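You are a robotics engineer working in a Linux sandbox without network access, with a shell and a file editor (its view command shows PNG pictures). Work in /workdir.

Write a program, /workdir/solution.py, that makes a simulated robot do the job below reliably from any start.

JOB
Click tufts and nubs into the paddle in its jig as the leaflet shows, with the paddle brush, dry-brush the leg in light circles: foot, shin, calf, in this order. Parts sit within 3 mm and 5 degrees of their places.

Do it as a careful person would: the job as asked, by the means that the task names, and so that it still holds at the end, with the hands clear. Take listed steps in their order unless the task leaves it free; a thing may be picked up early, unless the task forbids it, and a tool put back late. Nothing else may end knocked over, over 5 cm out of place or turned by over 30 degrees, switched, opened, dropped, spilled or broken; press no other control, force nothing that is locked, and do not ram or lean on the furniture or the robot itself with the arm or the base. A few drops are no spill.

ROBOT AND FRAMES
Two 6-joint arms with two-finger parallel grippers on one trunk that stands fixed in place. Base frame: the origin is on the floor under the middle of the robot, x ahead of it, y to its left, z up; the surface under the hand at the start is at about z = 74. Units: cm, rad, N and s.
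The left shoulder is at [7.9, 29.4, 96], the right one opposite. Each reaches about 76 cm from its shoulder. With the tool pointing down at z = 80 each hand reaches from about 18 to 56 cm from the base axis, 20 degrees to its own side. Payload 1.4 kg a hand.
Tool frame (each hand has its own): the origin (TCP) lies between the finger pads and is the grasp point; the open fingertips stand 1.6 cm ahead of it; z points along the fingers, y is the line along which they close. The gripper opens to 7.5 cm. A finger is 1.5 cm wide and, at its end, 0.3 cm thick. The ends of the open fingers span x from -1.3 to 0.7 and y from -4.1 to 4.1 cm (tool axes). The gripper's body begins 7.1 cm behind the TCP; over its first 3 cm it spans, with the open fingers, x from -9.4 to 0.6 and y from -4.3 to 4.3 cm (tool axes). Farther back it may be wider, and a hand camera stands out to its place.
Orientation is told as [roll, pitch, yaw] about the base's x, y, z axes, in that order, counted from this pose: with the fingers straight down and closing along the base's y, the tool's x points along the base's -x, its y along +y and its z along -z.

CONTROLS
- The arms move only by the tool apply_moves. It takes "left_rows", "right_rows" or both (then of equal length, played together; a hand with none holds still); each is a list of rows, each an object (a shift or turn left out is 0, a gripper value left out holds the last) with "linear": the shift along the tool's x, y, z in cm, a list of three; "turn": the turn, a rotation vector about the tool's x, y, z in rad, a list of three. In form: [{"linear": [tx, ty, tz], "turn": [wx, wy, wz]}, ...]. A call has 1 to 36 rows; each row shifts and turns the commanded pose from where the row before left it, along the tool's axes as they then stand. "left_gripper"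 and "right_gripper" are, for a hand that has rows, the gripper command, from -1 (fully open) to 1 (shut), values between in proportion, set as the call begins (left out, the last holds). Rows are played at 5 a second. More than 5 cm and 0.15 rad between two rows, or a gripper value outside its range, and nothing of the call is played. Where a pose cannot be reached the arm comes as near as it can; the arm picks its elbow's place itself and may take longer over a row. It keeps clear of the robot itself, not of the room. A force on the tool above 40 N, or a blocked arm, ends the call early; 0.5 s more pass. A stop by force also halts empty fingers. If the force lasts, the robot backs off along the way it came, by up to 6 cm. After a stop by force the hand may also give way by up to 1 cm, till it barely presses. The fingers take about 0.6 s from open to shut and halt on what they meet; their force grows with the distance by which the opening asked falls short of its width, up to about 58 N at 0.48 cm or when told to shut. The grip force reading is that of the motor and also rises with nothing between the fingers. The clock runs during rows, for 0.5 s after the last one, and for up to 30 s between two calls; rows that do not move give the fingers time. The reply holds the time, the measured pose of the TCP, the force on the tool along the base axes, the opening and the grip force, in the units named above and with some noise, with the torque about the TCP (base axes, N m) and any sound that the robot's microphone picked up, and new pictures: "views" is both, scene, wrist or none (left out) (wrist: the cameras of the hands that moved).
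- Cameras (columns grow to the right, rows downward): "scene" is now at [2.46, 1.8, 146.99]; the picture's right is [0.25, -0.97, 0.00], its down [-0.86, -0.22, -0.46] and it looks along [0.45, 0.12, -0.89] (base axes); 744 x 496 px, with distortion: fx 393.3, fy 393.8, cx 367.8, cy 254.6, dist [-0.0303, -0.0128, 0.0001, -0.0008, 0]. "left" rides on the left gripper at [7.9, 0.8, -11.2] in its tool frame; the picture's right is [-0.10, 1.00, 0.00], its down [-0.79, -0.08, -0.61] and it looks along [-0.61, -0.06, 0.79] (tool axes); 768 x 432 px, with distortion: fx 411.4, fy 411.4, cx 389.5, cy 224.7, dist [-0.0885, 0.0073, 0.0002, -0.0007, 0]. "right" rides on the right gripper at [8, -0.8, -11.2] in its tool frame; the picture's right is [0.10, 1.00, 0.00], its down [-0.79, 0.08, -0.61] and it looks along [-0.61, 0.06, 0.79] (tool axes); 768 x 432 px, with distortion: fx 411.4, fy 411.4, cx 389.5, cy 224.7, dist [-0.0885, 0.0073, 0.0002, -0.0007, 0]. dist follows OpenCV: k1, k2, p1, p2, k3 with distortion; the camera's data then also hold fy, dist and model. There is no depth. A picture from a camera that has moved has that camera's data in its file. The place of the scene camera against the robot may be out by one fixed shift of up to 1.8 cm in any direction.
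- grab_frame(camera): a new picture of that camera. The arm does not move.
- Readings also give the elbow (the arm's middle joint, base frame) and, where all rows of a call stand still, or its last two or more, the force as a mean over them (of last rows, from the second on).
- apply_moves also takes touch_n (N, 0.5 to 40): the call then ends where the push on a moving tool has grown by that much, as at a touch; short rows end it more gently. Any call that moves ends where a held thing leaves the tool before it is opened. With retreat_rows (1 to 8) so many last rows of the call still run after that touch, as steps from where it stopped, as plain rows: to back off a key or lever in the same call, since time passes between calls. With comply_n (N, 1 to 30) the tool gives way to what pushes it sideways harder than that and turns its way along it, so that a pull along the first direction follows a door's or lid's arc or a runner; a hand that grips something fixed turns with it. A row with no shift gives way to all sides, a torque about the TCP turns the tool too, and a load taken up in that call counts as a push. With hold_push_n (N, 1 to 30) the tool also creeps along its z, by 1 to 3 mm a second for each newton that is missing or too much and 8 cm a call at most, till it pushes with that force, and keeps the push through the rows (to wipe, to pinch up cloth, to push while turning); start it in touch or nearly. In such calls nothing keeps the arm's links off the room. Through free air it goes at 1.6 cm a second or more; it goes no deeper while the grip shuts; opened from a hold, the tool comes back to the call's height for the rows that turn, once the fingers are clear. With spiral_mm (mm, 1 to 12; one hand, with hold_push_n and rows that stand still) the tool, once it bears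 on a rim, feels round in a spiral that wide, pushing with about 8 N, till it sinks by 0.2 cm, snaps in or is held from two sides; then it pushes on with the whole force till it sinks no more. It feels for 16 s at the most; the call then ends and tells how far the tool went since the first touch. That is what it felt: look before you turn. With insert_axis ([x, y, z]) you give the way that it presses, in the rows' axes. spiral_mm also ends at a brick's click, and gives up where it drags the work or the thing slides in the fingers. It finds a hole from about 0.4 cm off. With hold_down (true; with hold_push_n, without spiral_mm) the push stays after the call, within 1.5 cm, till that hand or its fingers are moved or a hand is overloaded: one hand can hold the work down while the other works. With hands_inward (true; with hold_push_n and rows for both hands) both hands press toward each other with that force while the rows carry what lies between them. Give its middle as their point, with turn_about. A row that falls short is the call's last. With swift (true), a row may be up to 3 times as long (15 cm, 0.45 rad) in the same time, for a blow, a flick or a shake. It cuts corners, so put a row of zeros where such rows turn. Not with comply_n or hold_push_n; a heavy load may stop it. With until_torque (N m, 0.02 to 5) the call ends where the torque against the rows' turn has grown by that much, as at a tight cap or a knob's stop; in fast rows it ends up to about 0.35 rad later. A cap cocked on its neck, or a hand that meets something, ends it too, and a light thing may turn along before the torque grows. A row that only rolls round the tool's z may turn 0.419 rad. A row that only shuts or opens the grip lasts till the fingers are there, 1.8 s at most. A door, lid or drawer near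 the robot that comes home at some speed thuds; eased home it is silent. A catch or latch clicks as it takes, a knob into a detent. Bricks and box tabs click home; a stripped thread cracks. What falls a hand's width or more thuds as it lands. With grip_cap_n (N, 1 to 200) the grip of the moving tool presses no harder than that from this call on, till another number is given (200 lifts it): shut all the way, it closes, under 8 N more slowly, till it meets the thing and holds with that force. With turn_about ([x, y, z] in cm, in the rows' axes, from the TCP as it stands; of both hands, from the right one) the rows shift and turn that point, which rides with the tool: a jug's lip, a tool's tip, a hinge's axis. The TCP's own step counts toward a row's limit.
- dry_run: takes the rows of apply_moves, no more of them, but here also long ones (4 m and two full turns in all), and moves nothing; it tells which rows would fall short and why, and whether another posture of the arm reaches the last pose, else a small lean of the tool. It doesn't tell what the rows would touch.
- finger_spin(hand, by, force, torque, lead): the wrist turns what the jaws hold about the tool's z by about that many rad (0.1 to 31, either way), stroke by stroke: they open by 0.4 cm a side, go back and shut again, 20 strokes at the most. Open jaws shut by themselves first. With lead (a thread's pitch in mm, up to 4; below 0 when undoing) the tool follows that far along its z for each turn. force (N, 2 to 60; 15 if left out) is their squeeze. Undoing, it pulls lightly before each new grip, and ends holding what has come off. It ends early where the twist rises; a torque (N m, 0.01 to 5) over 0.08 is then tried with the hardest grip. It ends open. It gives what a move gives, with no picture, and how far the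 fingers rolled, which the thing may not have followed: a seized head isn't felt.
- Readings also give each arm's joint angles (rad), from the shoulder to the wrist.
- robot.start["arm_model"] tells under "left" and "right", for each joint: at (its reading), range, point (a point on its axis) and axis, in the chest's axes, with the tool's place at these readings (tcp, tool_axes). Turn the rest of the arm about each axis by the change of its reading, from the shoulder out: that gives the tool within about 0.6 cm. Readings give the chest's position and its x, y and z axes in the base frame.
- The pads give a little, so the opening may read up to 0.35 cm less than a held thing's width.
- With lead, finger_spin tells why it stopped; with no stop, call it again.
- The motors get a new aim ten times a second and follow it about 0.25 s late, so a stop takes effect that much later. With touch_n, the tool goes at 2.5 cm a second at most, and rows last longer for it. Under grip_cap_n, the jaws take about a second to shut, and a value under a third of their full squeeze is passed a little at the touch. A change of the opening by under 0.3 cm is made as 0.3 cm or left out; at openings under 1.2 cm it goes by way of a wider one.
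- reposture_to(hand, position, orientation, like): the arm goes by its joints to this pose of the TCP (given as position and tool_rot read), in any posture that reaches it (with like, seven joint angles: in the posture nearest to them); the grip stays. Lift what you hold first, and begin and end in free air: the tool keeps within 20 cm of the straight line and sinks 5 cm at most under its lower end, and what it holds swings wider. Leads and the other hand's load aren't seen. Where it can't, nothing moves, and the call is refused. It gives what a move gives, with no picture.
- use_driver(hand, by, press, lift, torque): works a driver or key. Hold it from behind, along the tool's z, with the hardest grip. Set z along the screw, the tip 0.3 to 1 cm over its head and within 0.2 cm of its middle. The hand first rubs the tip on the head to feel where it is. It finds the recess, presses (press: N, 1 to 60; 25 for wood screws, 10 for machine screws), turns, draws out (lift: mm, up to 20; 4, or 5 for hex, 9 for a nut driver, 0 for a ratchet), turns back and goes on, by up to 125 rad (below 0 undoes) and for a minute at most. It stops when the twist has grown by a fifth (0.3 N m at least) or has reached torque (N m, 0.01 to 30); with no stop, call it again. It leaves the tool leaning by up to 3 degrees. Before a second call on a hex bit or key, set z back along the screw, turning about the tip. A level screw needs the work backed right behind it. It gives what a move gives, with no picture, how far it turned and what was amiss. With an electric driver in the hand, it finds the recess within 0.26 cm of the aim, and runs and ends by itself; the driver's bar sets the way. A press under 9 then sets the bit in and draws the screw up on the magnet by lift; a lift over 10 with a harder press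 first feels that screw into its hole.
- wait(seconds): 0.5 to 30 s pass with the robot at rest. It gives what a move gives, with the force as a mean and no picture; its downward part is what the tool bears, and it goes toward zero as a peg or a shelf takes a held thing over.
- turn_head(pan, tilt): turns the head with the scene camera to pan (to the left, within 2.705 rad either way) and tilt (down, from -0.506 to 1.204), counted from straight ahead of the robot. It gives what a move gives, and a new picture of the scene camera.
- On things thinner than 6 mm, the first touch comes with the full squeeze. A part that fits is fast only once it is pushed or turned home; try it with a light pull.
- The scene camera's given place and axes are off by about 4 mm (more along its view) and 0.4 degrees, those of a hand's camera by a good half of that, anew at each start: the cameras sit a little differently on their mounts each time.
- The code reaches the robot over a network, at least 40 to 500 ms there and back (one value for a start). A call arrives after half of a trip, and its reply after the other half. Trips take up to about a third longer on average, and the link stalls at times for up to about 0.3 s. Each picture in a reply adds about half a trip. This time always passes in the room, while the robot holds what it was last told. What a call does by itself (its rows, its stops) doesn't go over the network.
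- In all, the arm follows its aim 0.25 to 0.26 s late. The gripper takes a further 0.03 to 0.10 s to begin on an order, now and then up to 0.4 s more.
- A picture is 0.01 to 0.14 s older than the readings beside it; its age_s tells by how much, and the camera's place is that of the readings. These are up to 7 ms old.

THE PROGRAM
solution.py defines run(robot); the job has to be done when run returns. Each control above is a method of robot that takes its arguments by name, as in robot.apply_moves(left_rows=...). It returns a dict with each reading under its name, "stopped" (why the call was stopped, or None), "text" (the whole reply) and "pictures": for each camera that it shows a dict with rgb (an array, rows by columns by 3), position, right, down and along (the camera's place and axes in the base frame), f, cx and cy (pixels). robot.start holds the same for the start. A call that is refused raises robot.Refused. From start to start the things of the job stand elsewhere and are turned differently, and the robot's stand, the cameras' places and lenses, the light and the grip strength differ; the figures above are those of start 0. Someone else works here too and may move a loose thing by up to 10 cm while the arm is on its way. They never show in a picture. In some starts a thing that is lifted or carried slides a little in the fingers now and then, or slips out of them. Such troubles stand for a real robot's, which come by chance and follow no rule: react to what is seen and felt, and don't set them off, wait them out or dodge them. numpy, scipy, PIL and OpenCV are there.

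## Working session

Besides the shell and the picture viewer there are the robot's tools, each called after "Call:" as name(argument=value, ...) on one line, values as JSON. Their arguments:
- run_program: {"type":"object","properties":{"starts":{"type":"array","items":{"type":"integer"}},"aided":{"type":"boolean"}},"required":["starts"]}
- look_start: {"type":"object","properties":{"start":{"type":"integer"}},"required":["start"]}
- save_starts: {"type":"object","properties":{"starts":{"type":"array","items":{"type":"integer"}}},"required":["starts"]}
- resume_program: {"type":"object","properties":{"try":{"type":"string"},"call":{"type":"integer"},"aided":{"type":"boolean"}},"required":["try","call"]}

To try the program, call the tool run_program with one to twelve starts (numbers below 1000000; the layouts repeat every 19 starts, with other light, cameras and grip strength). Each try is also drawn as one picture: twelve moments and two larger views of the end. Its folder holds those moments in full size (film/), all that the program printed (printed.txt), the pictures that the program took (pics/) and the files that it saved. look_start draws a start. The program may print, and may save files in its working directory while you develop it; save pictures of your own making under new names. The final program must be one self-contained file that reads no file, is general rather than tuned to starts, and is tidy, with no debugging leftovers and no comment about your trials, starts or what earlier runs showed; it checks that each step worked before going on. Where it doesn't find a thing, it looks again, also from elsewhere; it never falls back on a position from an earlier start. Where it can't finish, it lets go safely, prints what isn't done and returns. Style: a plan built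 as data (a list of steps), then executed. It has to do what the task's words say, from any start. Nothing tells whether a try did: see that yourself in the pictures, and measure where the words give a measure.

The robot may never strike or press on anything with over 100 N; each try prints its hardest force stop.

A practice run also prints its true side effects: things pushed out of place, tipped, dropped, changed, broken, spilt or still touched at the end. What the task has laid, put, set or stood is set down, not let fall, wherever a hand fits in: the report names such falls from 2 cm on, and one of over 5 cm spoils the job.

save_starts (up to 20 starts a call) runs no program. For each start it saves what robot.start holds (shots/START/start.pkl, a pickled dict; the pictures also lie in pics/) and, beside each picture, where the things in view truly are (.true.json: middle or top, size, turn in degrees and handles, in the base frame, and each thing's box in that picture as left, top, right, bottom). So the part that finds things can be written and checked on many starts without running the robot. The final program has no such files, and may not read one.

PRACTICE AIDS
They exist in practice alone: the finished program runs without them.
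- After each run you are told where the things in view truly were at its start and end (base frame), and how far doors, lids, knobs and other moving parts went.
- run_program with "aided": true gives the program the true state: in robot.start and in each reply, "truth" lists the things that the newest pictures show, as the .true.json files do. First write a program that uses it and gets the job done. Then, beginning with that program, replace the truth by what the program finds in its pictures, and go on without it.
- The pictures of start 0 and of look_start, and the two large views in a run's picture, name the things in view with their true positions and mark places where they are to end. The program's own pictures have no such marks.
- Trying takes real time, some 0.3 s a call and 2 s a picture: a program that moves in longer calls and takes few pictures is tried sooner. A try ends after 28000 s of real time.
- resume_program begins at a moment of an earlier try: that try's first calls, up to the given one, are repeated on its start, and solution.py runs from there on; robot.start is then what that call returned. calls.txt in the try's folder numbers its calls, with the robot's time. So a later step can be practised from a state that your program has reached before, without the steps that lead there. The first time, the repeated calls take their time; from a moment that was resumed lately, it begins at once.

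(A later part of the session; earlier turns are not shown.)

```bash
cd /workdir; cat dev/p2_vision.py dev/p4_bench.py
```

```text
# ---------------------------------------------------------------- fitting outlines to pictures

CHANNELS = np.array([[0.25, 0.25, 0.25], [0.7, 0, -0.7], [0.45, -0.9, 0.45]], np.float32)
EDGE = 3.0    # the slope of colour, per pixel, from which an edge counts

# Samples of a model's visible outlines, with the change of colour expected across each.
Outline = namedtuple("Outline", "points pixels normals contrast trust owner")
# A fitted pose, the share of the outline that was found, that share by name, the count of samples.
Fit = namedtuple("Fit", "frame support by_name samples")


class View:
    """A picture with its distortion taken out."""

    def __init__(self, picture):
        self.focal = np.array([picture["f"], picture.get("fy", picture["f"])])
        self.centre = np.array([picture["cx"], picture["cy"]])
        matrix = np.array([[self.focal[0], 0, self.centre[0]], [0, self.focal[1], self.centre[1]], [0, 0, 1]])
        self.rgb = cv2.undistort(np.ascontiguousarray(picture["rgb"], np.uint8), matrix,
                                 np.array(picture.get("dist", np.zeros(5)), float))
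        self.size = np.array(self.rgb.shape[1::-1])
        axes = np.array([picture["right"], picture["down"], picture["along"]], float).T
        self.frame = pose(picture["position"], Rotation.from_matrix(axes).as_matrix())
        self.colours = cv2.GaussianBlur(cv2.transform(self.rgb.astype(np.float32), CHANNELS), (0, 0), 0.9)

    def project(self, points):
        return points[..., :2] / points[..., 2:] * self.focal + self.centre

    def rays(self, pixels):
        flat = (np.asarray(pixels, float) - self.centre) / self.focal
        return np.concatenate([flat, np.ones(flat.shape[:-1] + (1,))], -1)

    def inside(self, pixels, margin=5):
        return np.all((pixels >= margin) & (pixels < self.size - margin), -1)

    def sample(self, pixels):
        return cv2.remap(self.colours, pixels.astype(np.float32), None, cv2.INTER_LINEAR,
                         borderMode=cv2.BORDER_REPLICATE)

    def paint(self, solids):
        """Paints solids (camera frame, hindmost first): who owns each pixel, and their hulls."""
        owners = np.full(self.rgb.shape[:2], len(solids), np.uint8)
        hulls = {}
        for index, solid in enumerate(solids):
            points = solid.points[solid.points[:, 2] > 1.5]
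            if len(points) < 3:
                continue
            pixels = self.project(points)
            if np.any(pixels.max(0) < 0) or np.any(pixels.min(0) > self.size):
                continue
            hull = cv2.convexHull(pixels.astype(np.float32), returnPoints=False)[:, 0]
            cv2.fillConvexPoly(owners, np.round(pixels[hull] * 8).astype(np.int32), index, shift=3)
            hulls[index] = points[np.r_[hull, hull[0]]]
        return owners, hulls

    def outline(self, solids, spacing, backdrop):
        owners, hulls = self.paint(solids)
        rows = [np.zeros((0, 6))]
        for index, corners in hulls.items():
            if not solids[index].trust:
                continue
            pixels = self.project(corners)
            sides = np.diff(pixels, axis=0)
            lengths = norm(sides, axis=1) + 1e-9
            along = np.r_[0, np.cumsum(lengths)]
            at = np.arange(0.5, along[-1], spacing / solids[index].trust ** 0.5)
            side = np.searchsorted(along, at) - 1
            share = ((at - along[side]) / lengths[side])[:, None]
            near, far = (1 - share) / corners[side, 2:], share / corners[side + 1, 2:]
            points = (near * corners[side] + far * corners[side + 1]) / (near + far)
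            normals = sides[side, ::-1] * (1, -1) / lengths[side, None]
            rows.append(np.c_[points, normals, np.full(len(at), index)])
        rows = np.vstack(rows)
        rows = rows[self.inside(self.project(rows[:, :3]))]
        points, normals, owner = rows[:, :3], rows[:, 3:5], rows[:, 5].astype(int)
        pixels = self.project(points)
        inner, outer, beyond = (owners[tuple(np.round(pixels + normals * step).astype(int).T[::-1])]
                                for step in (-2, 2, 4))
        colours = np.array([COLOUR[s.colour] for s in solids] + [COLOUR[backdrop]]) @ CHANNELS.T
        contrast = colours[outer] - colours[owner]
        strength = norm(contrast, axis=1)
        keep = (inner == owner) & (strength > 25)
        for other in (outer, beyond):
            keep &= (other < owner) | (other == len(solids))
        trust = np.array([s.trust for s in solids])[owner]
        return Outline(points[keep], pixels[keep], normals[keep],
                       contrast[keep] / strength[keep, None], trust[keep], owner[keep])

    def best_shift(self, outline, reach):
        """The shift in the picture that lays the outline on most edges."""
        pick = slice(None, None, 1 + len(outline.pixels) // 250)
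        steps = np.arange(-reach, reach + 1, 3.0)
        shifts = np.stack(np.meshgrid(steps, steps), -1).reshape(-1, 2)
        at, across = outline.pixels[pick, None] + shifts, 2.5 * outline.normals[pick, None]
        change = np.einsum("nsc,nc->ns", self.sample(at + across) - self.sample(at - across), outline.contrast[pick])
        score = outline.trust[pick] @ np.clip(change, -10, 35)
        return shifts[np.argmax(score * (1 - 0.1 * (norm(shifts, axis=1) / reach) ** 2))]

    def edges(self, outline, reach, shift=0):
        """The best edge on each sample's normal, and whether it is a clear one."""
        steps = np.arange(-reach - 2, reach + 3.0)
        start = outline.pixels + shift
        profile = np.einsum("nsc,nc->ns", self.sample(start[:, None] + outline.normals[:, None] * steps[:, None]),
                            outline.contrast)
        slope = (profile[:, 2:] - profile[:, :-2]) / 2
        before, here, after = slope[:, :-2], slope[:, 1:-1], slope[:, 2:]
        merit = np.where((here >= before) & (here > after), here, 0) / (1 + (steps[2:-2] / reach) ** 2)
        best = np.arange(len(start)), merit.argmax(1)
        bend = np.minimum(before[best] - 2 * here[best] + after[best], -1e-3)
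        offset = steps[2:-2][best[1]] + np.clip(0.5 * (before[best] - after[best]) / bend, -1, 1)
        return start + outline.normals * offset[:, None], (merit[best] > 0) & (here[best] > EDGE)

    def fit(self, solids, guess, freedom, reach=0, behind=(), front=(), spacing=4.0, backdrop="board"):
        """Fits a rigid model's pose (camera frame). The columns of freedom are the changes of
        the guess to be expected; behind and front are other solids, in the camera frame."""
        amounts = np.zeros(freedom.shape[1])
        frame = guess
        for stage, width in enumerate((7, 5, 3, 2)):
            scene = masking(behind) + placed(solids, frame) + masking(front)
            outline = self.outline(scene, spacing, backdrop)
            if len(outline.pixels) < 8:
                return Fit(guess, 0.0, {}, 0)
            shift = self.best_shift(outline, reach) if reach and stage == 0 else 0
            targets, clear = self.edges(outline, width, shift)
            own = apply(inverse(frame), outline.points)
            for scale in (50.0, width / 2, width / 3, width / 3)[min(stage, 1):]:
                points = apply(frame, own)
                misses = np.sum((targets - self.project(points)) * outline.normals, 1)
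                sideways = outline.normals * self.focal / points[:, 2:]
                pull = np.c_[sideways, -np.sum(sideways * points[:, :2], 1) / points[:, 2]]
                slopes = np.c_[pull, np.cross(points - frame[:3, 3], pull)] @ freedom
                weighted = slopes.T * (clear * outline.trust / (1 + (misses / scale) ** 2))
                amounts += np.linalg.solve(weighted @ slopes + np.eye(len(amounts)), weighted @ misses - amounts)
                frame = moved(guess, freedom @ amounts)
        found = clear & (np.abs(misses) < 1.5)
        names = [scene[index].name for index in outline.owner]
        by_name = {name: found[[other == name for other in names]].mean() for name in set(names)}
        return Fit(frame, float(np.average(found, weights=outline.trust)), by_name, len(found))


def leeway(shift, turn, axes=np.eye(3), lever=(0, 0, 0)):
    """Freedom for View.fit: shifts along and turns about the axes; lever leads from the
    turns' pivot to the model's origin."""
    turns = axes * turn
    return np.block([[axes * shift, np.cross(turns.T, lever).T], [np.zeros((3, 3)), turns]])


def far_first(solids, eye):
    return sorted(solids, key=lambda s: -norm(s.points.mean(0) - eye))


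# ---------------------------------------------------------------- where everything is

WRIST_BENDS = sorted(product((0, -0.11, 0.11), repeat=3), key=norm)[1:]


class Thing:
    """Something loose. It rides with its holder (an arm or the paddle), if it has one."""

    def __init__(self, kind, frame):
        self.kind, self.holder, self.offset = kind, None, frame
        self.astray = False             # whether it has to be looked for before it is used

    @property
    def frame(self):
        return self.holder.frame @ self.offset if self.holder else self.offset

    def put(self, frame, holder=None):
        self.holder, self.offset = holder, inverse(holder.frame) @ frame if holder else frame

    def lose(self):
        self.put(self.frame)
        self.astray = True


def level(shift, turn):
    """Shifts and turns, as for leeway(), of something that slides on a level surface."""
    return np.array([shift, shift, 0]), turn * UP


class Bench:
    """What is known of the robot and the things, kept up to date from pictures."""

    def __init__(self, robot):
        self.link = Link(robot)
        self.left, self.right = self.arms = Arm(self.link, "left"), Arm(self.link, "right")
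        self.paddle = Thing("paddle", IN_JIG)
        self.parts, self.leg = [], None
        self.filled = {}                # hole name: the part that was clicked into it
        self.grip = None                # how the brush is held
        self.grips_tried = []           # tool poses at which stray parts were gripped
        self.view = self.viewer = None  # the newest hand picture and the arm that took it
        self.base = pose()              # the robot's base, seen from the board, by the head camera

    def other(self, arm):
        return self.right if arm is self.left else self.left

    @property
    def in_jig(self):
        return not self.paddle.holder and not self.paddle.astray

    def part_solids(self, parts, eye):
        solids = []
        for part in sorted(parts, key=lambda p: -norm(p.frame[:3, 3] - eye)):
            pieces = PART[part.kind] if part.holder in self.arms or part.astray else PART[part.kind][1:]
            solids += far_first(placed(pieces, part.frame, part), eye)
        return solids

    def fit(self, solids, origin, freedom, reach=0, behind=(), front=(), **options):
        """Fits solids to the newest hand picture. All is in the board's frame, the result too:
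        where the frame origin goes with them. freedom is the arguments of leeway()."""
        camera = self.viewer.camera
        back = inverse(camera)
        fit = self.view.fit(placed(solids, inverse(origin)), back @ origin,
                            np.kron(np.eye(2), back[:3, :3]) @ leeway(*freedom), reach,
                            placed(behind, back), placed(front, back), **options)
        return fit._replace(frame=camera @ fit.frame)

    def brush_solids(self, eye):
        fitted = self.part_solids([p for p in self.parts if p.holder is self.paddle], eye)
        if apply(inverse(self.paddle.frame), eye)[2] > 0:
            return placed(PADDLE, self.paddle.frame) + fitted
        return fitted + placed([s for s in PADDLE if s.name != "hole"], self.paddle.frame)

    def layers(self):
        """The solids of the board, of the paddle if it lies there, and of the viewing hand."""
        arm = self.viewer
        eye = arm.camera[:3, 3]
        loose, held = (self.part_solids([p for p in self.parts if p.holder is holder], eye) for holder in (None, arm))
        brush, hand = self.brush_solids(eye), arm.fingers + held
        return (BOARD + loose, brush, hand) if self.in_jig else (BOARD + loose, [], brush + hand)

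    def look(self, arm):
        """Finds from a new picture where the hand truly is, and how the paddle lies in its jig."""
        self.view, self.viewer = self.link.view(arm.side), arm
        known = int(arm.seen_from is not None and norm(arm.frame[:3, 3] - arm.seen_from) < 40)
        found = (any(self.find_hand(reaches) for reaches in [(15,)] * known + [(60, 9), (120, 21, 9)])
                 or any(self.find_hand((54, 12), wrist) for wrist in WRIST_BENDS * (not known)))
        if not self.in_jig:
            return found
        if not found:
            before = self.paddle.frame
            for turn in (0, 0.06, -0.06, 0.13, -0.13):
                self.paddle.put(IN_JIG @ pose(axes=rot(UP * turn)))
                if self.find_hand((60, 9)):
                    break
            else:
                self.paddle.put(before)
                return False
        if norm(arm.frame[:2, 3]) < 12:
            board, paddle, hand = self.layers()
            on_board = self.fit(board, IN_JIG, level(0.2, 0.015), 6, front=paddle + hand)
            on_paddle = self.fit(paddle, self.paddle.frame, level(0.2, 0.015), 6, board, hand)
            if min(on_board.support, on_paddle.support) > 0.45:
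                self.paddle.put(IN_JIG @ inverse(on_board.frame) @ on_paddle.frame)
                self.find_hand((6,))
        return True

    def find_hand(self, reaches, wrist=(0, 0, 0)):
        arm = self.viewer
        board, paddle, hand = self.layers()
        tool = arm.frame
        shown = tool @ inverse(arm.bent(wrist))
        for reach in reaches:
            fit = self.fit(placed(board + paddle, shown), tool, (1, 0.05), reach, front=hand)
            shown = fit.frame @ inverse(tool) @ shown
        found = fit.support > 0.5 and fit.samples > 90
        if found:
            arm.correct(inverse(shown) @ tool)
        return found

    def fit_part(self, part, freedom, reach=0):
        """Fits one part, turning it about its head, to the newest hand picture."""
        arm = self.viewer
        eye = arm.camera[:3, 3]
        solids = self.part_solids(self.parts, eye)
        mine = [index for index, solid in enumerate(solids) if solid.name is part]
        behind = BOARD + placed(PADDLE, self.paddle.frame) + solids[:mine[0]] + arm.fingers
        return self.fit(solids[mine[0]:mine[-1] + 1], part.frame, freedom, reach, behind, solids[mine[-1] + 1:],
                        spacing=2.0)


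def park(bench, arm):
    """Takes the hand up and out to its own side."""
    side = np.sign(arm.pivots[0, 1])
    spot = pose(arm.pivots[0] + (21, 15 * side, 6), tool_axes(0.6 * side, 0.1))
    if norm(gap(arm.command, spot)) > 1:
        arm.rise(np.clip(spot[2, 3] - 4 - arm.command[2, 3], 0, 6), 0.7).queue(spot).play()


def clear_hands(bench):
    for arm in bench.arms:
        park(bench, arm)


def search_from_above(view, camera, sketch, height):
    """The level pose at which a sketch (solids, lowest first) best matches the picture."""
    pitch = 0.5
    low, high = sketch[0].points.min(0)[:2], sketch[0].points.max(0)[:2]
    pattern = np.zeros((*np.round((high - low) / pitch).astype(int), 3), np.float32)
    for solid in sketch:
        corners = np.round((solid.points[:, :2] - low)[:, ::-1] / pitch * 8).astype(np.int32)
        cv2.fillConvexPoly(pattern, cv2.convexHull(corners), (CHANNELS @ COLOUR[solid.colour]).tolist(), shift=3)
    middle = camera[:3, 3] + camera[:3, 2] * (height - camera[2, 3]) / camera[2, 2]
    steps = np.arange(-70, 70, pitch)
    grid = np.stack(np.meshgrid(steps, steps, [height], indexing="ij"), -1)[:, :, 0]
    found = []
    for turn in np.arange(-0.8, 0.81, 0.05):
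        frame = pose((*middle[:2], 0), rot(UP * turn))
        points = apply(inverse(camera) @ frame, grid)
        points[..., 2] = np.maximum(points[..., 2], 1)
        match = cv2.matchTemplate(view.sample(view.project(points)), pattern, cv2.TM_CCOEFF_NORMED)
        row, column = np.unravel_index(match.argmax(), match.shape)
        found.append((match.max(), frame @ pose((steps[row] - low[0], steps[column] - low[1], 0))))
    return max(found, key=lambda entry: entry[0])[1]


def board_in(view):
    """The board's pose in the head camera's frame, or None."""
    model = BOARD + masking(placed(PADDLE, IN_JIG))
    sketch = [Solid("board", rounded(-21, 8, -32, 7, BOARD_Z, 0.1), "board", 0)] + model
    frame = inverse(view.frame) @ search_from_above(view, view.frame, sketch, PLATE_Z)
    freedom = leeway(1.5, np.array([0.004, 0.004, 0.05]), frame[:3, :3], -frame[:3, 2] * PLATE_Z)
    for reach in (12, 3):
        fit = view.fit(model, frame, freedom, reach, spacing=2.0)
        frame = fit.frame
    return frame if min(fit.support, fit.by_name.get("rack", 0)) > 0.6 else None


def leg_in(view, board):
    """The leg's pose in the board's frame, from the head camera's picture, or None."""
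    sketch = [Solid("board", rounded(-12, 12, -22, 22, 0, 0.1), "board", 0)] + LEG
    frame = board @ raised(search_from_above(view, inverse(board), sketch, SKIN_Z - 1.5), SKIN_Z)
    for reach in (6, 3):
        fit = view.fit(LEG, frame, leeway(*level(1, 0.05), frame[:3, :3]), reach, spacing=2.0)
        frame = fit.frame
    return inverse(board) @ frame if fit.support > 0.6 else None


def overviews(bench):
    """With the hands parked, yields head pictures that show the board, and its pose in each."""
    clear_hands(bench)
    pan, tilt = bench.link.robot.start["head pan, tilt"]
    for aside, down in ((0, 0), (0.3, -0.1), (-0.3, -0.1), (0.7, -0.2), (-0.7, -0.2), (0, -0.4), (0, 0)):
        bench.link("turn_head", pan=float(pan + aside), tilt=float(min(tilt + down, 1.2)))
        view = bench.link.view("scene")
        board = board_in(view)
        if board is not None:
            seen = view.frame @ board @ IN_JIG
            base = IN_JIG @ inverse(pose(seen[:3, 3], rot(UP * heading_of(seen[:3, 0]))))
            for arm in bench.arms:
                arm.base = base @ inverse(bench.base) @ arm.base
            bench.base = base
            yield view, board
    raise Failed("the head camera doesn't find what it looks for")


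def tone(colour):
    return np.log(np.asarray(colour, np.float32) + 15)


def unlike(change):
    """The size of a change of tone; mere brightness counts for less."""
    return norm(change - 0.6 * change.mean(-1, keepdims=True), axis=-1)


def tone_at(view, back, points):
    """The middling tone at some points of the board's frame."""
    pixels = np.clip(view.project(apply(back, points)), 0, view.size - 1)
    return tone(np.median(view.rgb[tuple(np.round(pixels).astype(int).T[::-1])], axis=0))


def find_board(bench):
    """Finds the board and what stands in the rack, and where each hand camera truly sits."""
    for arm in bench.arms:
        fit = bench.link.view(arm.side).fit(finger_solids(arm.opening), inverse(arm.eye), leeway(0.17, 0.001), 12,
                                            backdrop="plate")
        if fit.support > 0.5:
            arm.eye = inverse(fit.frame)
    view, board = next(overviews(bench))
    kinds = [kind for kind, _ in LEAFLET]
    tones = [tone_at(view, board, ring(x, y, PLATE_Z + 1.6, 0.25)) - tone_at(view, board, ring(x, y, PLATE_Z, 2.2))
             + tone(COLOUR["plate"]) for x, y in SOCKETS]
    costs = [[unlike(seen - tone(COLOUR[kind])) for kind in kinds] for seen in tones]
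    bench.parts = [Thing(kinds[column], pose((*SOCKETS[row], PLATE_Z - PEG)))
                   for row, column in zip(*linear_sum_assignment(costs))]
```

```bash
cd /workdir; cat dev/p6_brush.py dev/p7_leg.py dev/p9_plan.py
```

```text
# ---------------------------------------------------------------- handling the brush

HANDLE_Z = -0.8                       # the handle's middle, from the paddle's face
ROUND_HANDLE = 4.7                    # the opening with which a hand comes to the handle
FACE_DOWN = rot([np.pi, 0, 0])

# Tool poses in the paddle's frame, the way from which the hand comes, and the opening it reads.
# The back grip leans far, so the soft wrist cushions the bristles and doesn't dig them in.
Grip = namedtuple("Grip", "tool way width")
FACE_GRIP = Grip(pose((-15.5, 0, HANDLE_Z), tool_axes(0, 0.4)), UP, 2.34)
BACK_GRIP = Grip(pose((-13.5, 0, HANDLE_Z), FACE_DOWN @ tool_axes(np.pi, -0.75)), -UP, 2.34)
NECK_GRIP = Grip(pose((-7.3, 0, HANDLE_Z), rot(UP * 0.25) @ rot([-np.pi / 2, 0, 0])), np.array([0, -1, 0]), 1.5)


def holding(brush, grip, distance=0.0):
    """The tool's pose for a grip on the brush at a pose, or so far short of it."""
    return brush @ pose(grip.way * distance) @ grip.tool


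def meeting_place(bench, grip):
    """The brush's pose at which the hands pass it to each other: flat, or hanging for the back grip."""
    axes = rot(UP * -0.6) @ rot([-0.25, 0, 0]) @ rot([0, 1.8 * (grip is BACK_GRIP), 0])
    return bench.right.base @ pose(bench.right.pivots[0] + (34, 38, 6.5), axes) @ pose(-NECK_GRIP.tool[:3, 3])


def carry(bench, frame, pace=0.6):
    """Queues a move of the held brush to a pose."""
    return bench.paddle.holder.to(frame @ inverse(bench.paddle.offset), pace)


def find_brush(bench, arm, reaches=(45, 9), freedom=(0.5, 0.03)):
    """Corrects from a hand's picture where the brush is; False if it isn't seen."""
    bench.view, bench.viewer = bench.link.view(arm.side), arm
    brush = bench.paddle
    solids = bench.brush_solids(arm.camera[:3, 3])
    hands = bench.other(arm).fingers + arm.fingers
    middle = start = brush.frame @ pose((-10, 0, HANDLE_Z))
    for reach in reaches:
        fit = bench.fit(placed(solids, middle @ inverse(start)), middle, freedom, reach, front=hands)
        middle = fit.frame
    if fit.support > 0.5:
        brush.put(middle @ inverse(start) @ brush.frame, brush.holder)
    return fit.support > 0.5


def close_on_handle(bench, arm, grip):
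    """Grips the handle; then the hand that held it before lets go."""
    brush, giver = bench.paddle, bench.paddle.holder
    arm.pause(2).play(0)
    if abs(arm.opening - grip.width) > 0.35:
        raise Failed(f"the {arm.side} hand missed the handle")
    along_pads = gap(pose(), inverse(arm.frame) @ holding(brush.frame, grip)) * (1, 0, 1, 0, 1, 0)
    brush.put(arm.frame @ moved(pose(), along_pads) @ inverse(grip.tool), arm)
    brush.astray, bench.grip = False, grip
    if giver:
        giver.play(ROUND_HANDLE)


def take_brush(bench):
    """Takes the brush up from where it lies, as deep between the fingers as there is room."""
    arm, brush = bench.left, bench.paddle

    def goal():
        relief = Relief(scenery(bench, brush))
        tools = [raised(brush.frame @ FACE_GRIP.tool, height) for height in np.arange(0, 1.5, 0.1)]
        return next((tool for tool in tools if relief.clears(raised(tool, -0.1), ROUND_HANDLE)), tools[-1])

    if brush.astray:
        find_stray_brush(bench)
    if brush.frame[2, 2] < 0.7 or not arm.reaches(goal()):
        raise Failed("the brush lies so that the hand can't take it")
    park(bench, bench.right)
    for height, pace in ((8, 0.8), (3, 0.4)):
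        arm.to(raised(goal(), height), pace).pause().play(ROUND_HANDLE, views="wrist")
        must_look(bench, arm)
        if brush.astray:
            find_brush(bench, arm, (21, 6))
    arm.nudge(goal()).play(views="wrist")
    bench.look(arm)
    close_on_handle(bench, arm, FACE_GRIP)
    arm.rise(2, 0.15).rise(3).pause().play(views="wrist")
    bench.look(arm)
    find_brush(bench, arm, (12, 6))


def take_over(bench, arm, grip, distance):
    """A hand comes from a distance to the brush, as its camera shows it, and takes it from the other."""
    brush = bench.paddle
    arm.to(holding(brush.frame, grip, distance), 0.5).pause().play(ROUND_HANDLE, views="wrist")
    if not find_brush(bench, arm):
        raise Failed(f"the {arm.side} hand's camera doesn't find the brush")
    for _ in range(3):
        arm.nudge(holding(brush.frame, grip), pace=0.3).play(views="wrist")
        find_brush(bench, arm, (9,))
        if norm(arm.miss(holding(brush.frame, grip))) < 0.4:
            break
    close_on_handle(bench, arm, grip)


def hold_brush(bench, grip):
    """Gets the brush into the left hand with a grip. To turn it over, the right hand takes it
    by its neck and swings it round for the left to grip anew."""
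    left, right, brush = bench.left, bench.right, bench.paddle
    if not brush.holder:
        take_brush(bench)
    if bench.grip is grip:
        return
    if brush.holder is left:
        old = bench.grip
        if old is BACK_GRIP:
            hold_over_foot(bench)
        else:
            left.rise(8, 0.8)
        carry(bench, meeting_place(bench, old)).pause().play()
        right.to(holding(brush.frame, NECK_GRIP, 14))
        take_over(bench, right, NECK_GRIP, 6)
        left.to(holding(brush.frame, old, 4), 0.4).pause()
    left.to(holding(meeting_place(bench, FACE_GRIP) @ pose((-10, 0, 0)), FACE_GRIP, 3), 0.7).play(ROUND_HANDLE)
    carry(bench, meeting_place(bench, grip)).pause().play()
    find_brush(bench, left)
    take_over(bench, left, grip, 4)
    right.to(holding(brush.frame, NECK_GRIP, 5), 0.4).to(holding(brush.frame, NECK_GRIP, 14)).play()
    park(bench, right)
    if grip is BACK_GRIP:
        hold_over_foot(bench)


def lies_in_jig(brush):
    """The jig leaves the paddle more play along the handle than across it."""
    change = gap(IN_JIG, brush.frame)
    return norm(change[:3] * (0.7, 1, 1)) < 0.55 and norm(change[3:5]) < 0.06


def put_back(bench):
    """Lays the brush into its jig. Low down it hides the jig, so the last bit goes by the readings."""
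    arm, brush = bench.left, bench.paddle
    hold_brush(bench, FACE_GRIP)
    for height in (10, 5):
        carry(bench, raised(IN_JIG, height)).pause().play(views="wrist")
        must_look(bench, arm)
        find_brush(bench, arm, (21, 6))
    for height in (3.5, 2.2, 1.3, -0.1):
        arm.nudge(raised(IN_JIG, height) @ inverse(brush.offset), brush.offset[:3, 3]).play()
        if height > 3:
            bench.look(arm)
    brush.put(IN_JIG)
    brush.lose()
    arm.play(ROUND_HANDLE)
    arm.rise(5).to(holding(IN_JIG @ pose((9, 0, 0)), FACE_GRIP, 11), 0.7).pause().play(views="wrist")
    must_look(bench, arm)
    if not (find_brush(bench, arm, (21, 6)) and lies_in_jig(brush)):
        raise Failed("the brush doesn't lie flat in its jig")
    brush.astray = False


# ---------------------------------------------------------------- brushing the leg

BRISTLES = np.array([0.5, 0, HEIGHT["pale"] - PEG])    # the middle of their ends, in the paddle's frame
CIRCLE = 5.6                                           # the label asks for over 4 cm across
LIGHT_FORCES = (2.5, 3.0, 3.0, 3.5, 3.5)               # round after round; the label allows 8 N


def fit_leg(bench, leg, reaches):
    """Corrects where the leg lies, and how the hand stands above it, from the newest picture."""
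    arm = bench.viewer
    tool, shown = arm.frame, pose()
    for reach in reaches:
        fit = bench.fit(placed(LEG, shown @ leg), tool, (1, 0.04), reach, front=bench.layers()[2], spacing=6.0)
        shown = fit.frame @ inverse(tool) @ shown
    if fit.support > 0.65:
        seen = shown @ leg
        bench.leg = pose((*seen[:2, 3], SKIN_Z), rot(UP * heading_of(seen[:3, 0])))
        arm.correct(bench.leg @ inverse(seen) @ tool)
    return fit.support > 0.65


def look_at_leg(bench):
    arm = bench.left
    bench.view, bench.viewer = bench.link.view(arm.side), arm
    return fit_leg(bench, bench.leg, (12, 6)) or fit_leg(bench, bench.leg, (33, 12, 6))


def speckle(bench, patch):
    """How speckled a patch is in the newest hand picture; bare skin is smooth."""
    steps = np.arange(-1.2, 1.3, 0.2)
    grid = np.stack(np.meshgrid(steps, steps, [0]), -1)[:, :, 0] + PATCHES[patch]
    light = bench.view.sample(bench.view.project(apply(inverse(bench.viewer.camera) @ bench.leg, grid)))[..., 0]
    return np.percentile(np.abs(np.diff(light)), 85) / light.mean()


def brushing(bench, patch, height, aside=(0, 0)):
    """The brush's pose with its bristles level, so high above a patch and so far beside it."""
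    spot = apply(bench.leg, PATCHES[patch])
    axes = rot(UP * (bench.left.bearing(spot) - 1.05)) @ FACE_DOWN
    return pose(spot + UP * height + axes @ ((*aside, 0) - BRISTLES), axes)


def find_leg(bench):
    for view, board in overviews(bench):
        bench.leg = leg_in(view, board)
        if bench.leg is not None:
            return


def hold_over_foot(bench):
    """The way between the leg and the hands' meeting place leads through here."""
    carry(bench, brushing(bench, "foot", 14, (5, 0)), 0.8).play()


def inspect(bench, patch):
    """Holds the brush aside to look at a patch; True if it is flaky."""
    for attempt in range(3):
        if attempt:
            find_leg(bench)
        carry(bench, brushing(bench, patch, 7 + 2 * attempt, (10, 6))).pause().play(views="wrist")
        if look_at_leg(bench):
            return speckle(bench, patch) > 0.06
    raise Failed("the hand camera doesn't find the leg")


def touch_skin(bench, start, sag):
    """Lowers the brush till the skin holds it back, and so learns how it is pitched in the hand."""
    arm, brush = bench.left, bench.paddle
    for height in np.arange(2.0, -4.1, -0.5):
        arm.step_to(arm.joints_for(raised(start, height) @ inverse(brush.offset))[0] + sag)
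        arm.pause().play()
        reached = apply(brush.frame, BRISTLES)[2] - SKIN_Z
        if reached - height > 0.45:
            lever = np.cross(arm.frame[:3, 1], apply(brush.frame, BRISTLES) - arm.frame[:3, 3])[2]
            brush.offset = pose(axes=rot([0, -reached / lever, 0])) @ brush.offset
            return
    raise Failed("the bristles don't meet the skin")


def brush_patch(bench, patch):
    """Brushes a patch in circles till its flakes are gone."""
    arm, brush = bench.left, bench.paddle

    def on_circle(angle, height=0.0):
        return pose(rot(UP * angle)[:, 0] * CIRCLE / 2) @ brushing(bench, patch, height)

    hold_brush(bench, BACK_GRIP)
    inspect(bench, patch)
    for force in LIGHT_FORCES:
        carry(bench, on_circle(0, 5)).pause()
        carry(bench, on_circle(0, 3), 0.3).pause().play(views="wrist")
        if not look_at_leg(bench):
            arm.rise(4)
            inspect(bench, patch)
            continue
        sag = arm.aim - arm.joints
        touch_skin(bench, on_circle(0), sag)
        for angle in np.linspace(0, 8 * np.pi, 72):
            push = force * (0.5 * rot(UP * angle)[:, 1] - UP)
            arm.step_to(arm.joints_for(on_circle(angle) @ inverse(brush.offset))[0] + sag
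                        + arm.strain(push, apply(brush.offset, BRISTLES)))
        arm.play()
        arm.rise(5)
        if not inspect(bench, patch):
            return
    raise Failed("the flakes don't come off")




# ---------------------------------------------------------------- the plan

ATTEMPTS = 6
PLAN = (
    [("find the board", find_board, ()), ("find the leg", find_leg, ())]
    + [(f"check the {side} hand against the board", survey, (side,)) for side in ("right", "left")]
    + [(f"click a {kind} part into the {hole} hole", click_in, (kind, hole)) for kind, hole in LEAFLET]
    + [("see where the leg lies now", find_leg, ()),
       ("take the brush", hold_brush, (FACE_GRIP,)),
       ("turn the bristles down", hold_brush, (BACK_GRIP,))]
    + [(f"brush the {patch}", brush_patch, (patch,)) for patch in ("foot", "shin", "calf")]
    + [("turn the bristles up", hold_brush, (FACE_GRIP,)),
       ("put the brush back", put_back, ()),
       ("take the hands away", clear_hands, ())]
)


def carry_out(bench, title, step, arguments):
    """Does a step, anew after a mishap; False if it can't be done."""
    for attempt in range(ATTEMPTS):
        try:
            if attempt:
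                recover(bench)
            step(bench, *arguments)
            return True
        except Failed as mishap:
            print(f"Mishap while trying to {title}: {mishap}.")
    return False


def run(robot):
    bench = Bench(robot)
    for index, entry in enumerate(PLAN):
        if not carry_out(bench, *entry):
            let_go(bench)
            print("Not done: " + "; ".join(title for title, _, _ in PLAN[index:]) + ".")
            return
    print("Done.")
```

```bash
cd /workdir; cat dev/p8_mishaps.py; cat dev/z_debug.py dev/r0.py dev/e8.py dev/build.sh
```

```text
# ---------------------------------------------------------------- after a mishap

TILTS = (-0.6, -0.45, -0.3, -0.15, 0.1, 0.3, 0.45, 0.55, 0.65, 0.75)
MOST_LEAN = 0.6       # a part that leans no more than this gets its peg into a socket
CELLS = np.array([(x, y, z) for x, z in ((-10.55, PLATE_Z), (-3.05, PLATE_Z), (-19.3, BOARD_Z))
                  for y in (-25.25, -19.75, -14.25)])     # between the sockets, and before the rack
LOOKS = {"nub": (0.9, "nub"), "pale": (0.9, "pale", "brass"), "dark": (0.9, "dark", "lit dark", "brass"),
         "paddle": (3.5, "wood")}     # a thing's radius and colours
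SURROUNDS = [Solid("floor", box((-45, 0), (-39, 51), [0]), "board", 0),
             Solid("table", box((-26, 10), (-39, 51), [TABLE_Z]), "board", 0),
             Solid("leaflet", box((10.5, 30), (-60, 60), [110]), "card", 0)]


class Relief:
    """The heights of some solids as a map. Away from the board, clutter is assumed."""
    PITCH, CORNER, SHAPE = 0.15, (-45, -60), np.array([500, 850])

    def __init__(self, solids):
        self.heights = np.full(self.SHAPE, TABLE_Z + 9, np.float32)
        for solid in sorted(SURROUNDS + solids, key=lambda s: s.points[:, 2].max()):
            cv2.fillConvexPoly(self.heights, cv2.convexHull(self.cells(solid.points)[:, ::-1].copy()),
                               float(solid.points[:, 2].max()))

    def cells(self, points):
        return np.clip((points[:, :2] - self.CORNER) / self.PITCH, 0, self.SHAPE - 1).astype(np.int32)

    def gaps(self, points):
        return points[:, 2] - self.heights[tuple(self.cells(points).T)]

    def clears(self, tool, opening):
        return self.gaps(apply(tool, hand_points(opening))).min() > 0


def scenery(bench, without, eye=UP * 200):
    """The solids of all that is known to lie on the table, but for one thing."""
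    loose = [part for part in bench.parts if not part.holder and part is not without]
    brush = bench.brush_solids(eye) if bench.in_jig and without is not bench.paddle else []
    return [PLANK] + placed(LEG, bench.leg) + BOARD + bench.part_solids(loose, eye) + brush


def sightings(bench, view, camera, thing, height=0.8):
    """The likeliest places for a thing, at a height above what it rests on: blobs of its colours
    that the known things don't explain."""
    eye, known = camera[:3, 3], scenery(bench, thing, camera[:3, 3])
    relief, owners = Relief(known), view.paint(placed(known, inverse(camera)))[0]
    seen, expected = tone(view.rgb), tone([COLOUR[s.colour] for s in known + [PLANK]])[owners]
    seen -= np.median((seen - expected)[owners < len(known)], axis=0)
    radius, *colours = LOOKS[thing.kind]
    mismatch = np.min([unlike(seen - tone(COLOUR[colour])) for colour in colours], axis=0)
    evidence = np.maximum(0, np.minimum(unlike(seen - expected), 0.6) - mismatch)
    size = 0.7 * radius * view.focal[0] / norm(eye - thing.frame[:3, 3])
    blobs = cv2.GaussianBlur(evidence, (0, 0), size) - cv2.GaussianBlur(evidence, (0, 0), 2.5 * size)
    found = []
    for _ in range(40):
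        _, strength, _, pixel = cv2.minMaxLoc(blobs)
        cv2.circle(blobs, pixel, int(4 * size), 0, -1)
        ray = camera[:3, :3] @ view.rays(pixel)
        heights = np.array([TABLE_Z, BOARD_Z, PLATE_Z, FACE_Z, SKIN_Z]) + height
        points = eye + np.outer((heights - eye[2]) / min(ray[2], -0.05), ray)
        found += [(strength / (20 + norm(place - thing.frame[:3, 3])), place)
                  for place in points[np.abs(relief.gaps(points) - height) < 0.25]]
    return [place for _, place in sorted(found, key=lambda entry: -entry[0])]


def free_seats(bench, part):
    """Where a part's foot can go: in the rack's free sockets, and in the paddle's free holes."""
    seats = [(x, y, PLATE_Z - PEG) for x, y in SOCKETS] + [seat(bench, hole)[:3, 3] for hole in HOLES]
    others = np.array([other.frame[:3, 3] for other in bench.parts if other is not part])
    return [np.array(place) for place in seats if norm(others - place, axis=1).min() > 1]


def lying(kind, middle, heading):
    """The pose of a part on its side, with its head toward a heading."""
    return pose(middle, rot(UP * heading) @ rot([0, np.pi / 2, 0])) @ pose(-UP * HEIGHT[kind] / 2)


def foot_in(socket, axis):
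    """Where the foot of a part is that leans in a socket."""
    lean = axis * (1, 1, 0)
    return socket + (UP - axis) * PEG / 2 + norm(lean) * (0.8 * UP - 0.25 * lean)


def guesses_for(bench, part):
    """Fits of a stray part to the newest hand picture: on its side, on its peg, in a seat or leaning in one."""
    half = UP * HEIGHT[part.kind] / 2
    low, high = (sightings(bench, bench.view, bench.viewer.camera, part, height)[:2] for height in (0.8, half[2]))
    fits = []
    for guess in ([lying(part.kind, place, turn * np.pi / 8) for place in low for turn in range(16)]
                  + [pose(place - half) for place in high]):
        part.put(guess)
        fits.append(bench.fit_part(part, (np.array([0.4, 0.4, 0.03]), np.array([0.03, 0.03, 0.2])), 27))
    for free in free_seats(bench, part):
        if any(norm(free - place) < 5 for place in low + high):
            part.put(pose(free))
            fits.append(bench.fit_part(part, level(0.05, 0)))
        if any(norm(free - place) < 2.5 for place in low):
            for turn, lean in product(range(12), (0.65, 1.05)):
                axes = rot(UP * turn * np.pi / 6) @ rot([0, lean, 0])
                part.put(pose(foot_in(free, axes[:, 2]), axes))
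                fits.append(bench.fit_part(part, (0.05, 0.1)))
    others = np.array([apply(other.frame, half) for other in bench.parts if other is not part])
    return [fit for fit in fits if fit.support > 0.5 and norm(others - apply(fit.frame, half), axis=1).min() > 1.2]


def seated(bench, part, frame):
    return frame[2, 2] > 0.95 and any(norm(frame[:3, 3] - free) < 0.3 for free in free_seats(bench, part))


def find_part(bench, part):
    """Takes a hand camera to where the head camera shows something like the part, and to where
    it was. Each further look, from another side, tells between the poses that fit the one before."""
    view, board = next(overviews(bench))
    last = part.frame
    hints = [hint for hint in sightings(bench, view, inverse(board), part) if apply(inverse(bench.leg), hint)[1] < -20]
    for hint in hints[:1] + [last[:3, 3]] + hints[1:3]:
        arm = min(bench.arms, key=lambda a: norm(hint - apply(a.base, a.pivots[0])))
        fits = []
        for aside in np.array([0, 0.7, 0.2]) * (1 if arm is bench.right else -1):
            part.put(pose(hint))
            hover(bench, arm, np.clip(hint[:2], (-15, -28), (0, 0)), [5], aside)
            options = []
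            for fit in fits:
                part.put(fit.frame)
                again = bench.fit_part(part, level(0.05, 0.03), 3)
                options.append((fit.support + again.support + 0.2 * seated(bench, part, fit.frame), again.frame))
            merit, frame = max(options, key=lambda option: option[0], default=(0, pose(hint)))
            part.put(frame)
            if merit > 1.2:
                return
            fits = guesses_for(bench, part)
    part.put(last)
    raise Failed("the part is not to be seen")


def stray_grip(kind, frame, quarter, tilt):
    """The tool's pose on a part at some pose, and the width between the fingers. They close across
    the part, or on one that lies, from end to end if they are turned by an odd number of quarters."""
    axes, lies = tool_axes(heading_of(frame[:3, 2]) + quarter * np.pi / 2, tilt), abs(frame[2, 2]) < 0.7
    along, width = (HEIGHT[kind] / 2, HEIGHT[kind]) if lies and quarter % 2 else (HEIGHT[kind] - 1, WIDTH[kind])
    below = lies * (WIDTH[kind] / 2 - 0.25 - max(0.6 * np.sin(tilt), -0.8 * np.sin(tilt)))
    return pose(apply(frame, UP * along) - UP * below - axes @ FINGERTIP, axes), width


def can_go(arm, relief, tool, width):
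    return relief.clears(tool, width + 1.6) and arm.reaches(tool) and arm.reaches(raised(tool, 6))


def stands(bench, relief, arm, part):
    """The ways in which an arm can come to a free socket: the foot's place and the tool's axes."""
    sockets = sorted((free for free in free_seats(bench, part) if free[2] < PLATE_Z),
                     key=lambda free: abs(norm(free - apply(arm.base, arm.pivots[0])) - 42))
    tools = [(socket, pose(socket) @ grip_on(part.kind, arm.bearing(socket) + aside, tilt))
             for aside, socket, tilt in product((0, 0.7, -0.7, 1.4, -1.4), sockets[:3], TILTS)]
    return [(socket, tool[:3, :3]) for socket, tool in tools if can_go(arm, relief, tool, WIDTH[part.kind])]


def best_stand(ways, axis):
    """The least lean of a part whose axis is given in the tool's frame, and the way that has it."""
    leans = [max(angle_between(axes @ axis, UP), 0.2) for _, axes in ways]
    return (min(leans), ways[np.argmin(leans)]) if ways else (np.pi, None)


def stow(bench, part, socket, axes):
    """Sets the held part's peg into a socket and draws the part upright in a light grip."""
    arm, gripped = part.holder, UP * (HEIGHT[part.kind] - 1)

    def home():
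        return pose(foot_in(socket, axes @ part.offset[:3, 2]) - axes @ part.offset[:3, 3], axes)

    lower_peg(bench, part, home, PLATE_Z)
    way = socket + gripped - apply(part.frame, gripped)
    part.put(pose(socket))
    try:
        arm.pause(5).shift(way, 0.04).pause().play(0, grip_cap_n=3)
    finally:
        arm.play(WIDTH[part.kind] + 1.2, grip_cap_n=200)
    arm.rise(2, 0.15).rise(5).play()


def lay_down(bench, relief, part, takers):
    """Lays the held part down, turned so that one of some arms can lean far toward its peg."""
    arm, kind = part.holder, part.kind
    for tilt, cell, turn in product(TILTS[1:5], CELLS, sorted(np.arange(-3, 3.1, 0.25), key=abs)):
        frame, *nearly = (lying(kind, cell + UP * WIDTH[kind] / 2, heading_of(part.frame[:3, 2]) + turn + off)
                          for off in (0, -0.15, 0.15))
        axes = rot(UP * turn) @ arm.frame[:3, :3]
        tool = pose(apply(frame, UP * 1.6) - axes @ apply(part.offset, UP * 1.6), axes)
        if can_go(arm, relief, raised(tool, 0.3), arm.opening) and any(
                all(can_go(taker, relief, *stray_grip(kind, near, 0, tilt)) for near in nearly) for taker in takers):
            break
    else:
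        raise Failed("there is no place for the part")
    arm.to(raised(tool, 6), 0.6).pause().to(raised(tool, 2.5), 0.3).pause().play(views="wrist")
    for height in (1, 0):
        must_look(bench, arm)
        arm.nudge(raised(tool, height)).play(views="wrist")
    part.put(frame)
    arm.play(arm.opening + 1.2)
    arm.rise(2, 0.15).rise(5).play()


def take_stray_part(bench, relief, part, ways):
    """Picks a part up with the grip that gets it most nearly upright, rather not one tried before."""
    options = []
    for arm, quarter, tilt in product(bench.arms, range(4), TILTS):
        tool, width = stray_grip(part.kind, part.frame, quarter, tilt)
        if can_go(arm, relief, tool, width):
            lean = best_stand(ways[arm], part.frame[:3, 2] @ tool[:3, :3])[0]
            tries = sum(norm(gap(tool, old) * np.repeat([1, 5], 3)) < 1.2 for old in bench.grips_tried)
            options.append(((lean if lean < MOST_LEAN else width) + 0.1 * abs(tilt - 0.2) + tries, arm, tool, width))
    if not options:
        raise Failed("no hand gets at the part")
    _, arm, tool, width = min(options, key=lambda option: option[0])
    bench.grips_tried.append(tool)
    pick(bench, arm, part, tool, width, 0.2)


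def stand_up(bench, part):
    """Gets a stray part to stand in a socket. A hand takes it leaning one way and sets it in
    leaning the other; where there is no room for that, it first lays the part down elsewhere."""
    for _ in range(6):
        if not part.holder:
            find_part(bench, part)
            if seated(bench, part, part.frame):
                part.astray = False
                return
        relief = Relief(scenery(bench, part))
        ways = {arm: stands(bench, relief, arm, part) for arm in bench.arms}
        if not part.holder:
            take_stray_part(bench, relief, part, ways)
        lean, way = best_stand(ways[part.holder], part.offset[:3, 2])
        if lean < MOST_LEAN + 0.15:
            stow(bench, part, *way)
        else:
            lay_down(bench, relief, part, [arm for arm in bench.arms if ways[arm]])
    raise Failed("the part doesn't stand in a socket")


def find_stray_brush(bench):
    """Finds the brush with the head camera, then more closely with the left hand's."""
    arm, brush = bench.left, bench.paddle
    for view, board in overviews(bench):
        camera, last, fits = inverse(board), brush.frame, []
        for place, heading, side in product(sightings(bench, view, camera, brush, 1.6)[:3],
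                                            np.arange(0, 2 * np.pi, np.pi / 16), (np.eye(3), FACE_DOWN)):
            brush.put(pose((*place[:2], FACE_Z), rot(UP * heading) @ side))
            solids, frame = placed(bench.brush_solids(camera[:3, 3]), inverse(brush.frame)), board @ brush.frame
            fits.append(view.fit(solids, frame, leeway(*level(2, 0.1), board[:3, :3]), 30, spacing=2.0))
        best = max(fits, key=lambda fit: fit.support, default=None)
        if best:
            brush.put(camera @ best.frame)
            hover(bench, arm, apply(brush.frame, (-3, 0, 0)), [10])
            if find_brush(bench, arm, (45, 12, 6), (1, 0.1)):
                return
        brush.put(last)
        clear_hands(bench)


def recover(bench):
    """Takes stock: notes what has left the hands, takes them clear and finds the board anew."""
    for thing in bench.parts + [bench.paddle]:
        if thing.holder in bench.arms and thing.holder.opening < EMPTY:
            thing.lose()
    holders = [thing.holder for thing in bench.parts + [bench.paddle]]
    for arm in sorted(bench.arms, key=lambda a: a in holders):
        if arm not in holders:
            arm.play(arm.opening + 1)
        if arm.frame[2, 3] < CARRY_Z + 5:
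            arm.rise(2, 0.15).rise(5).play()
        elif arm not in holders and norm(gap(bench.left.frame, bench.right.frame)[:3]) < 20:
            arm.shift(-8 * arm.frame[:3, 2]).play()
        park(bench, arm)
    next(overviews(bench))


def let_go(bench):
    """Sets down what the hands still hold, on the rack if nothing better works, and clears them."""
    with suppress(Failed):
        recover(bench)
        if bench.paddle.holder:
            put_back(bench)
    for thing in [t for t in bench.parts + [bench.paddle] if t.holder in bench.arms]:
        arm = thing.holder
        with suppress(Failed):
            arm.rise(5).shift((CELLS[1] - thing.frame[:3, 3]) * (1, 1, 0)).play()
            arm.rise(PLATE_Z - thing.frame[2, 3], 0.2).play(touch_n=8)
        with suppress(Failed):
            arm.play(ROUND_HANDLE)
    with suppress(Failed):
        clear_hands(bench)


# ======== DEV ONLY
import pickle, traceback, time, io, sys
np.set_printoptions(precision=2, suppress=True, linewidth=200, formatter={'float': lambda x: '%.2f' % x})
_LOG = []; _OUT = []; _B = []
def note(*a): _OUT.append(' '.join(str(round(x, 2)) if isinstance(x, float) else str(x) for x in a))
def _wrap(owner, name, after=None, before=None):
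    d = globals() if owner is None else None
    if d is not None and name not in d: return
    f = d[name] if d is not None else getattr(owner, name)
    def g(*a, **k):
        pre = before(*a, **k) if before else None
        r = f(*a, **k)
        if after: after(r, pre, *a, **k)
        return r
    if d is not None: d[name] = g
    else: setattr(owner, name, g)
def _strip(r):
    return {**r, 'pictures': {c: {k: v for k, v in p.items() if k != 'rgb'} for c, p in r['pictures'].items()}}
_N = [0]
def _call(r, pre, link, control, **k):
    _LOG.append((control, k, _strip(r))); _N[0] += len(r['pictures'])
    sides = [s for s in ('left', 'right') if s + '_rows' in k]
    extra = [l for l in r['text'].split('\n') if not l.startswith(('left_', 'right_', 'chest', 'head', 'clock', 'left joints', 'right joints')) and l not in ('done', 'taken', 'moved')]
    note('  #%d p%d t%.1f' % (len(_LOG) - 1, _N[0], r['clock']), control if not sides else '', *['%s%d open %.2f F%s' % (s[0].upper(), len(k[s + '_rows']), r[s + '_opening'], r[s + '_ft_force']) for s in sides], ' | '.join(extra)[:300])
_wrap(Link, '__call__', _call)
_wrap(Arm, 'correct', before=lambda a, seen: note('      fix', apply(seen, FINGERTIP) - apply(a.frame, FINGERTIP), np.degrees(gap(a.frame, seen)[3:]), 'tip', apply(seen, FINGERTIP), 'sup', _S[0]))
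_S = [0]
def _fit(r, pre, *a, **k): _S[0] = r.support
_wrap(View, 'fit', _fit)
_wrap(Arm, 'miss', lambda r, pre, a, *x: 'miss' in _OUT[-1] or note('      miss', r))
_wrap(Bench, 'look', lambda r, pre, b, a: r or note('      LOOK FAILED', _S[0]))
_wrap(Bench, '__init__', lambda r, pre, b, robot: _B.append(b))
_wrap(Bench, 'fit_part', lambda r, pre, b, p, *x: sys._getframe(2).f_code.co_name in ('find_part', 'guesses_for') or note('      part', p.kind, r.support, gap(p.frame, r.frame) * [1, 1, 1, 57, 57, 57], 'paddle', gap(IN_JIG, b.paddle.frame)[[0, 1, 5]] * [1, 1, 57]))
_wrap(None, 'pick', before=lambda b, a, p, g, *x: note('PICK', a.side, p.kind, p.frame[:3, 3], np.array([heading_of(-g[:3, 0]) - a.bearing(g[:3, 3]), -np.arcsin(g[2, 0]), *x])))
_wrap(None, 'lower_peg', before=lambda b, p, home, rim: note('INSERT', rim, home()[:3, 3], np.array([heading_of(-home()[:3, 0]) - p.holder.bearing(home()[:3, 3]), -np.arcsin(home()[2, 0])])))
for _n in ('press_home', 'stow', 'lay_down', 'recover', 'let_go', 'find_part', 'find_stray_brush', 'take_brush', 'take_over'): _wrap(None, _n, before=lambda *a, n=_n: note(n.upper()))
_wrap(None, 'sightings', lambda r, *a: note('      SIGHT', *r))
_wrap(None, 'find_part', lambda r, pre, b, p: note('      FOUND', apply(p.frame, UP * HEIGHT[p.kind] / 2), p.frame[:3, 2]))
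_print = print
def print(*a): note('PRINT', *a); _print(*a)
def _step(title, f):
    def g(b, *a):
        note('==', title); return f(b, *a)
    return g
_run = run
def run(robot):
    global PLAN
    PLAN = [(t, _step(t, f), a) for t, f, a in PLAN]
    _LOG.append(('start', {}, _strip(robot.start))); _N[0] = 2
    try: _run(robot)
    except Exception:
        note(traceback.format_exc()); print(traceback.format_exc()[-600:])
    finally:
        if type(robot).__name__ != 'Replay':
            pickle.dump(_LOG, open('log.pkl', 'wb')); open('notes.txt', 'w').write('\n'.join(_OUT) + '\n')

def tr(b):
    T=b.link.reply.get('truth',[])
    for t in T:
        if t['name']=='paddle brush':
            F=inverse(b.left.base)@b.paddle.frame; d=np.subtract(t['centre'],t['handles'][0])
            note('      TRUTH',t['centre'],t['tilt'],t['foot_top_z'],'dir',d/norm(d),'mine',apply(b.paddle.frame,(-7.0,0,-.8)),round(float(np.degrees(angle_between(F[:3,2],UP))),1),F[:3,0]); break
def assume(b):
    b.parts=[Thing(k,pose()) for k,h in LEAFLET]
    for p,(k,h) in zip(b.parts,LEAFLET): p.put(seat(b,h),b.paddle); b.filled[h]=p
def _fb(r,pre,b,a,*x): note('      BRUSH',r,_S[0],gap(pose((-10,0,0)),inverse(pre)@b.paddle.frame@pose((-10,0,0)))*[1,1,1,57,57,57]); tr(b)
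_wrap(None,'find_brush',_fb,lambda b,*x:b.paddle.frame)
_wrap(None,'close_on_handle',lambda r,pre,b,a,g:note('      GRIP',gap(g.tool,inverse(b.paddle.offset))*[1,1,1,57,57,57]),lambda b,*x:tr(b))

def _fl(r,pre,b,p): note('      FLAKY',p,float(r)*100,[round(float(_speckle(b,q))*100,1) for q in PATCHES]); tr(b)
_speckle=speckle
_wrap(None,'speckle',_fl)
_wrap(None,'touch_skin',lambda r,pre,b,s,sag:(note('      TOUCH pitch',np.degrees(gap(pre,b.paddle.offset)[4]),'total',gap(BACK_GRIP.tool,inverse(b.paddle.offset))*[1,1,1,57,57,57],'sag',np.round(sag*1000)),tr(b)),lambda b,*x:b.paddle.offset)
#!/bin/bash
# build.sh [extra dev files...]  -> solution.py ; "final" for no debug tail
cd /workdir
cat dev/p[0-9]_*.py > solution.py
if [ "$1" != final ]; then cat dev/z_debug.py "$@" >> solution.py; fi
python3 -c "exec(open('solution.py').read())" && wc -l solution.py
mkdir -p old; cp solution.py old/sol_$(date +%H%M%S).py
```

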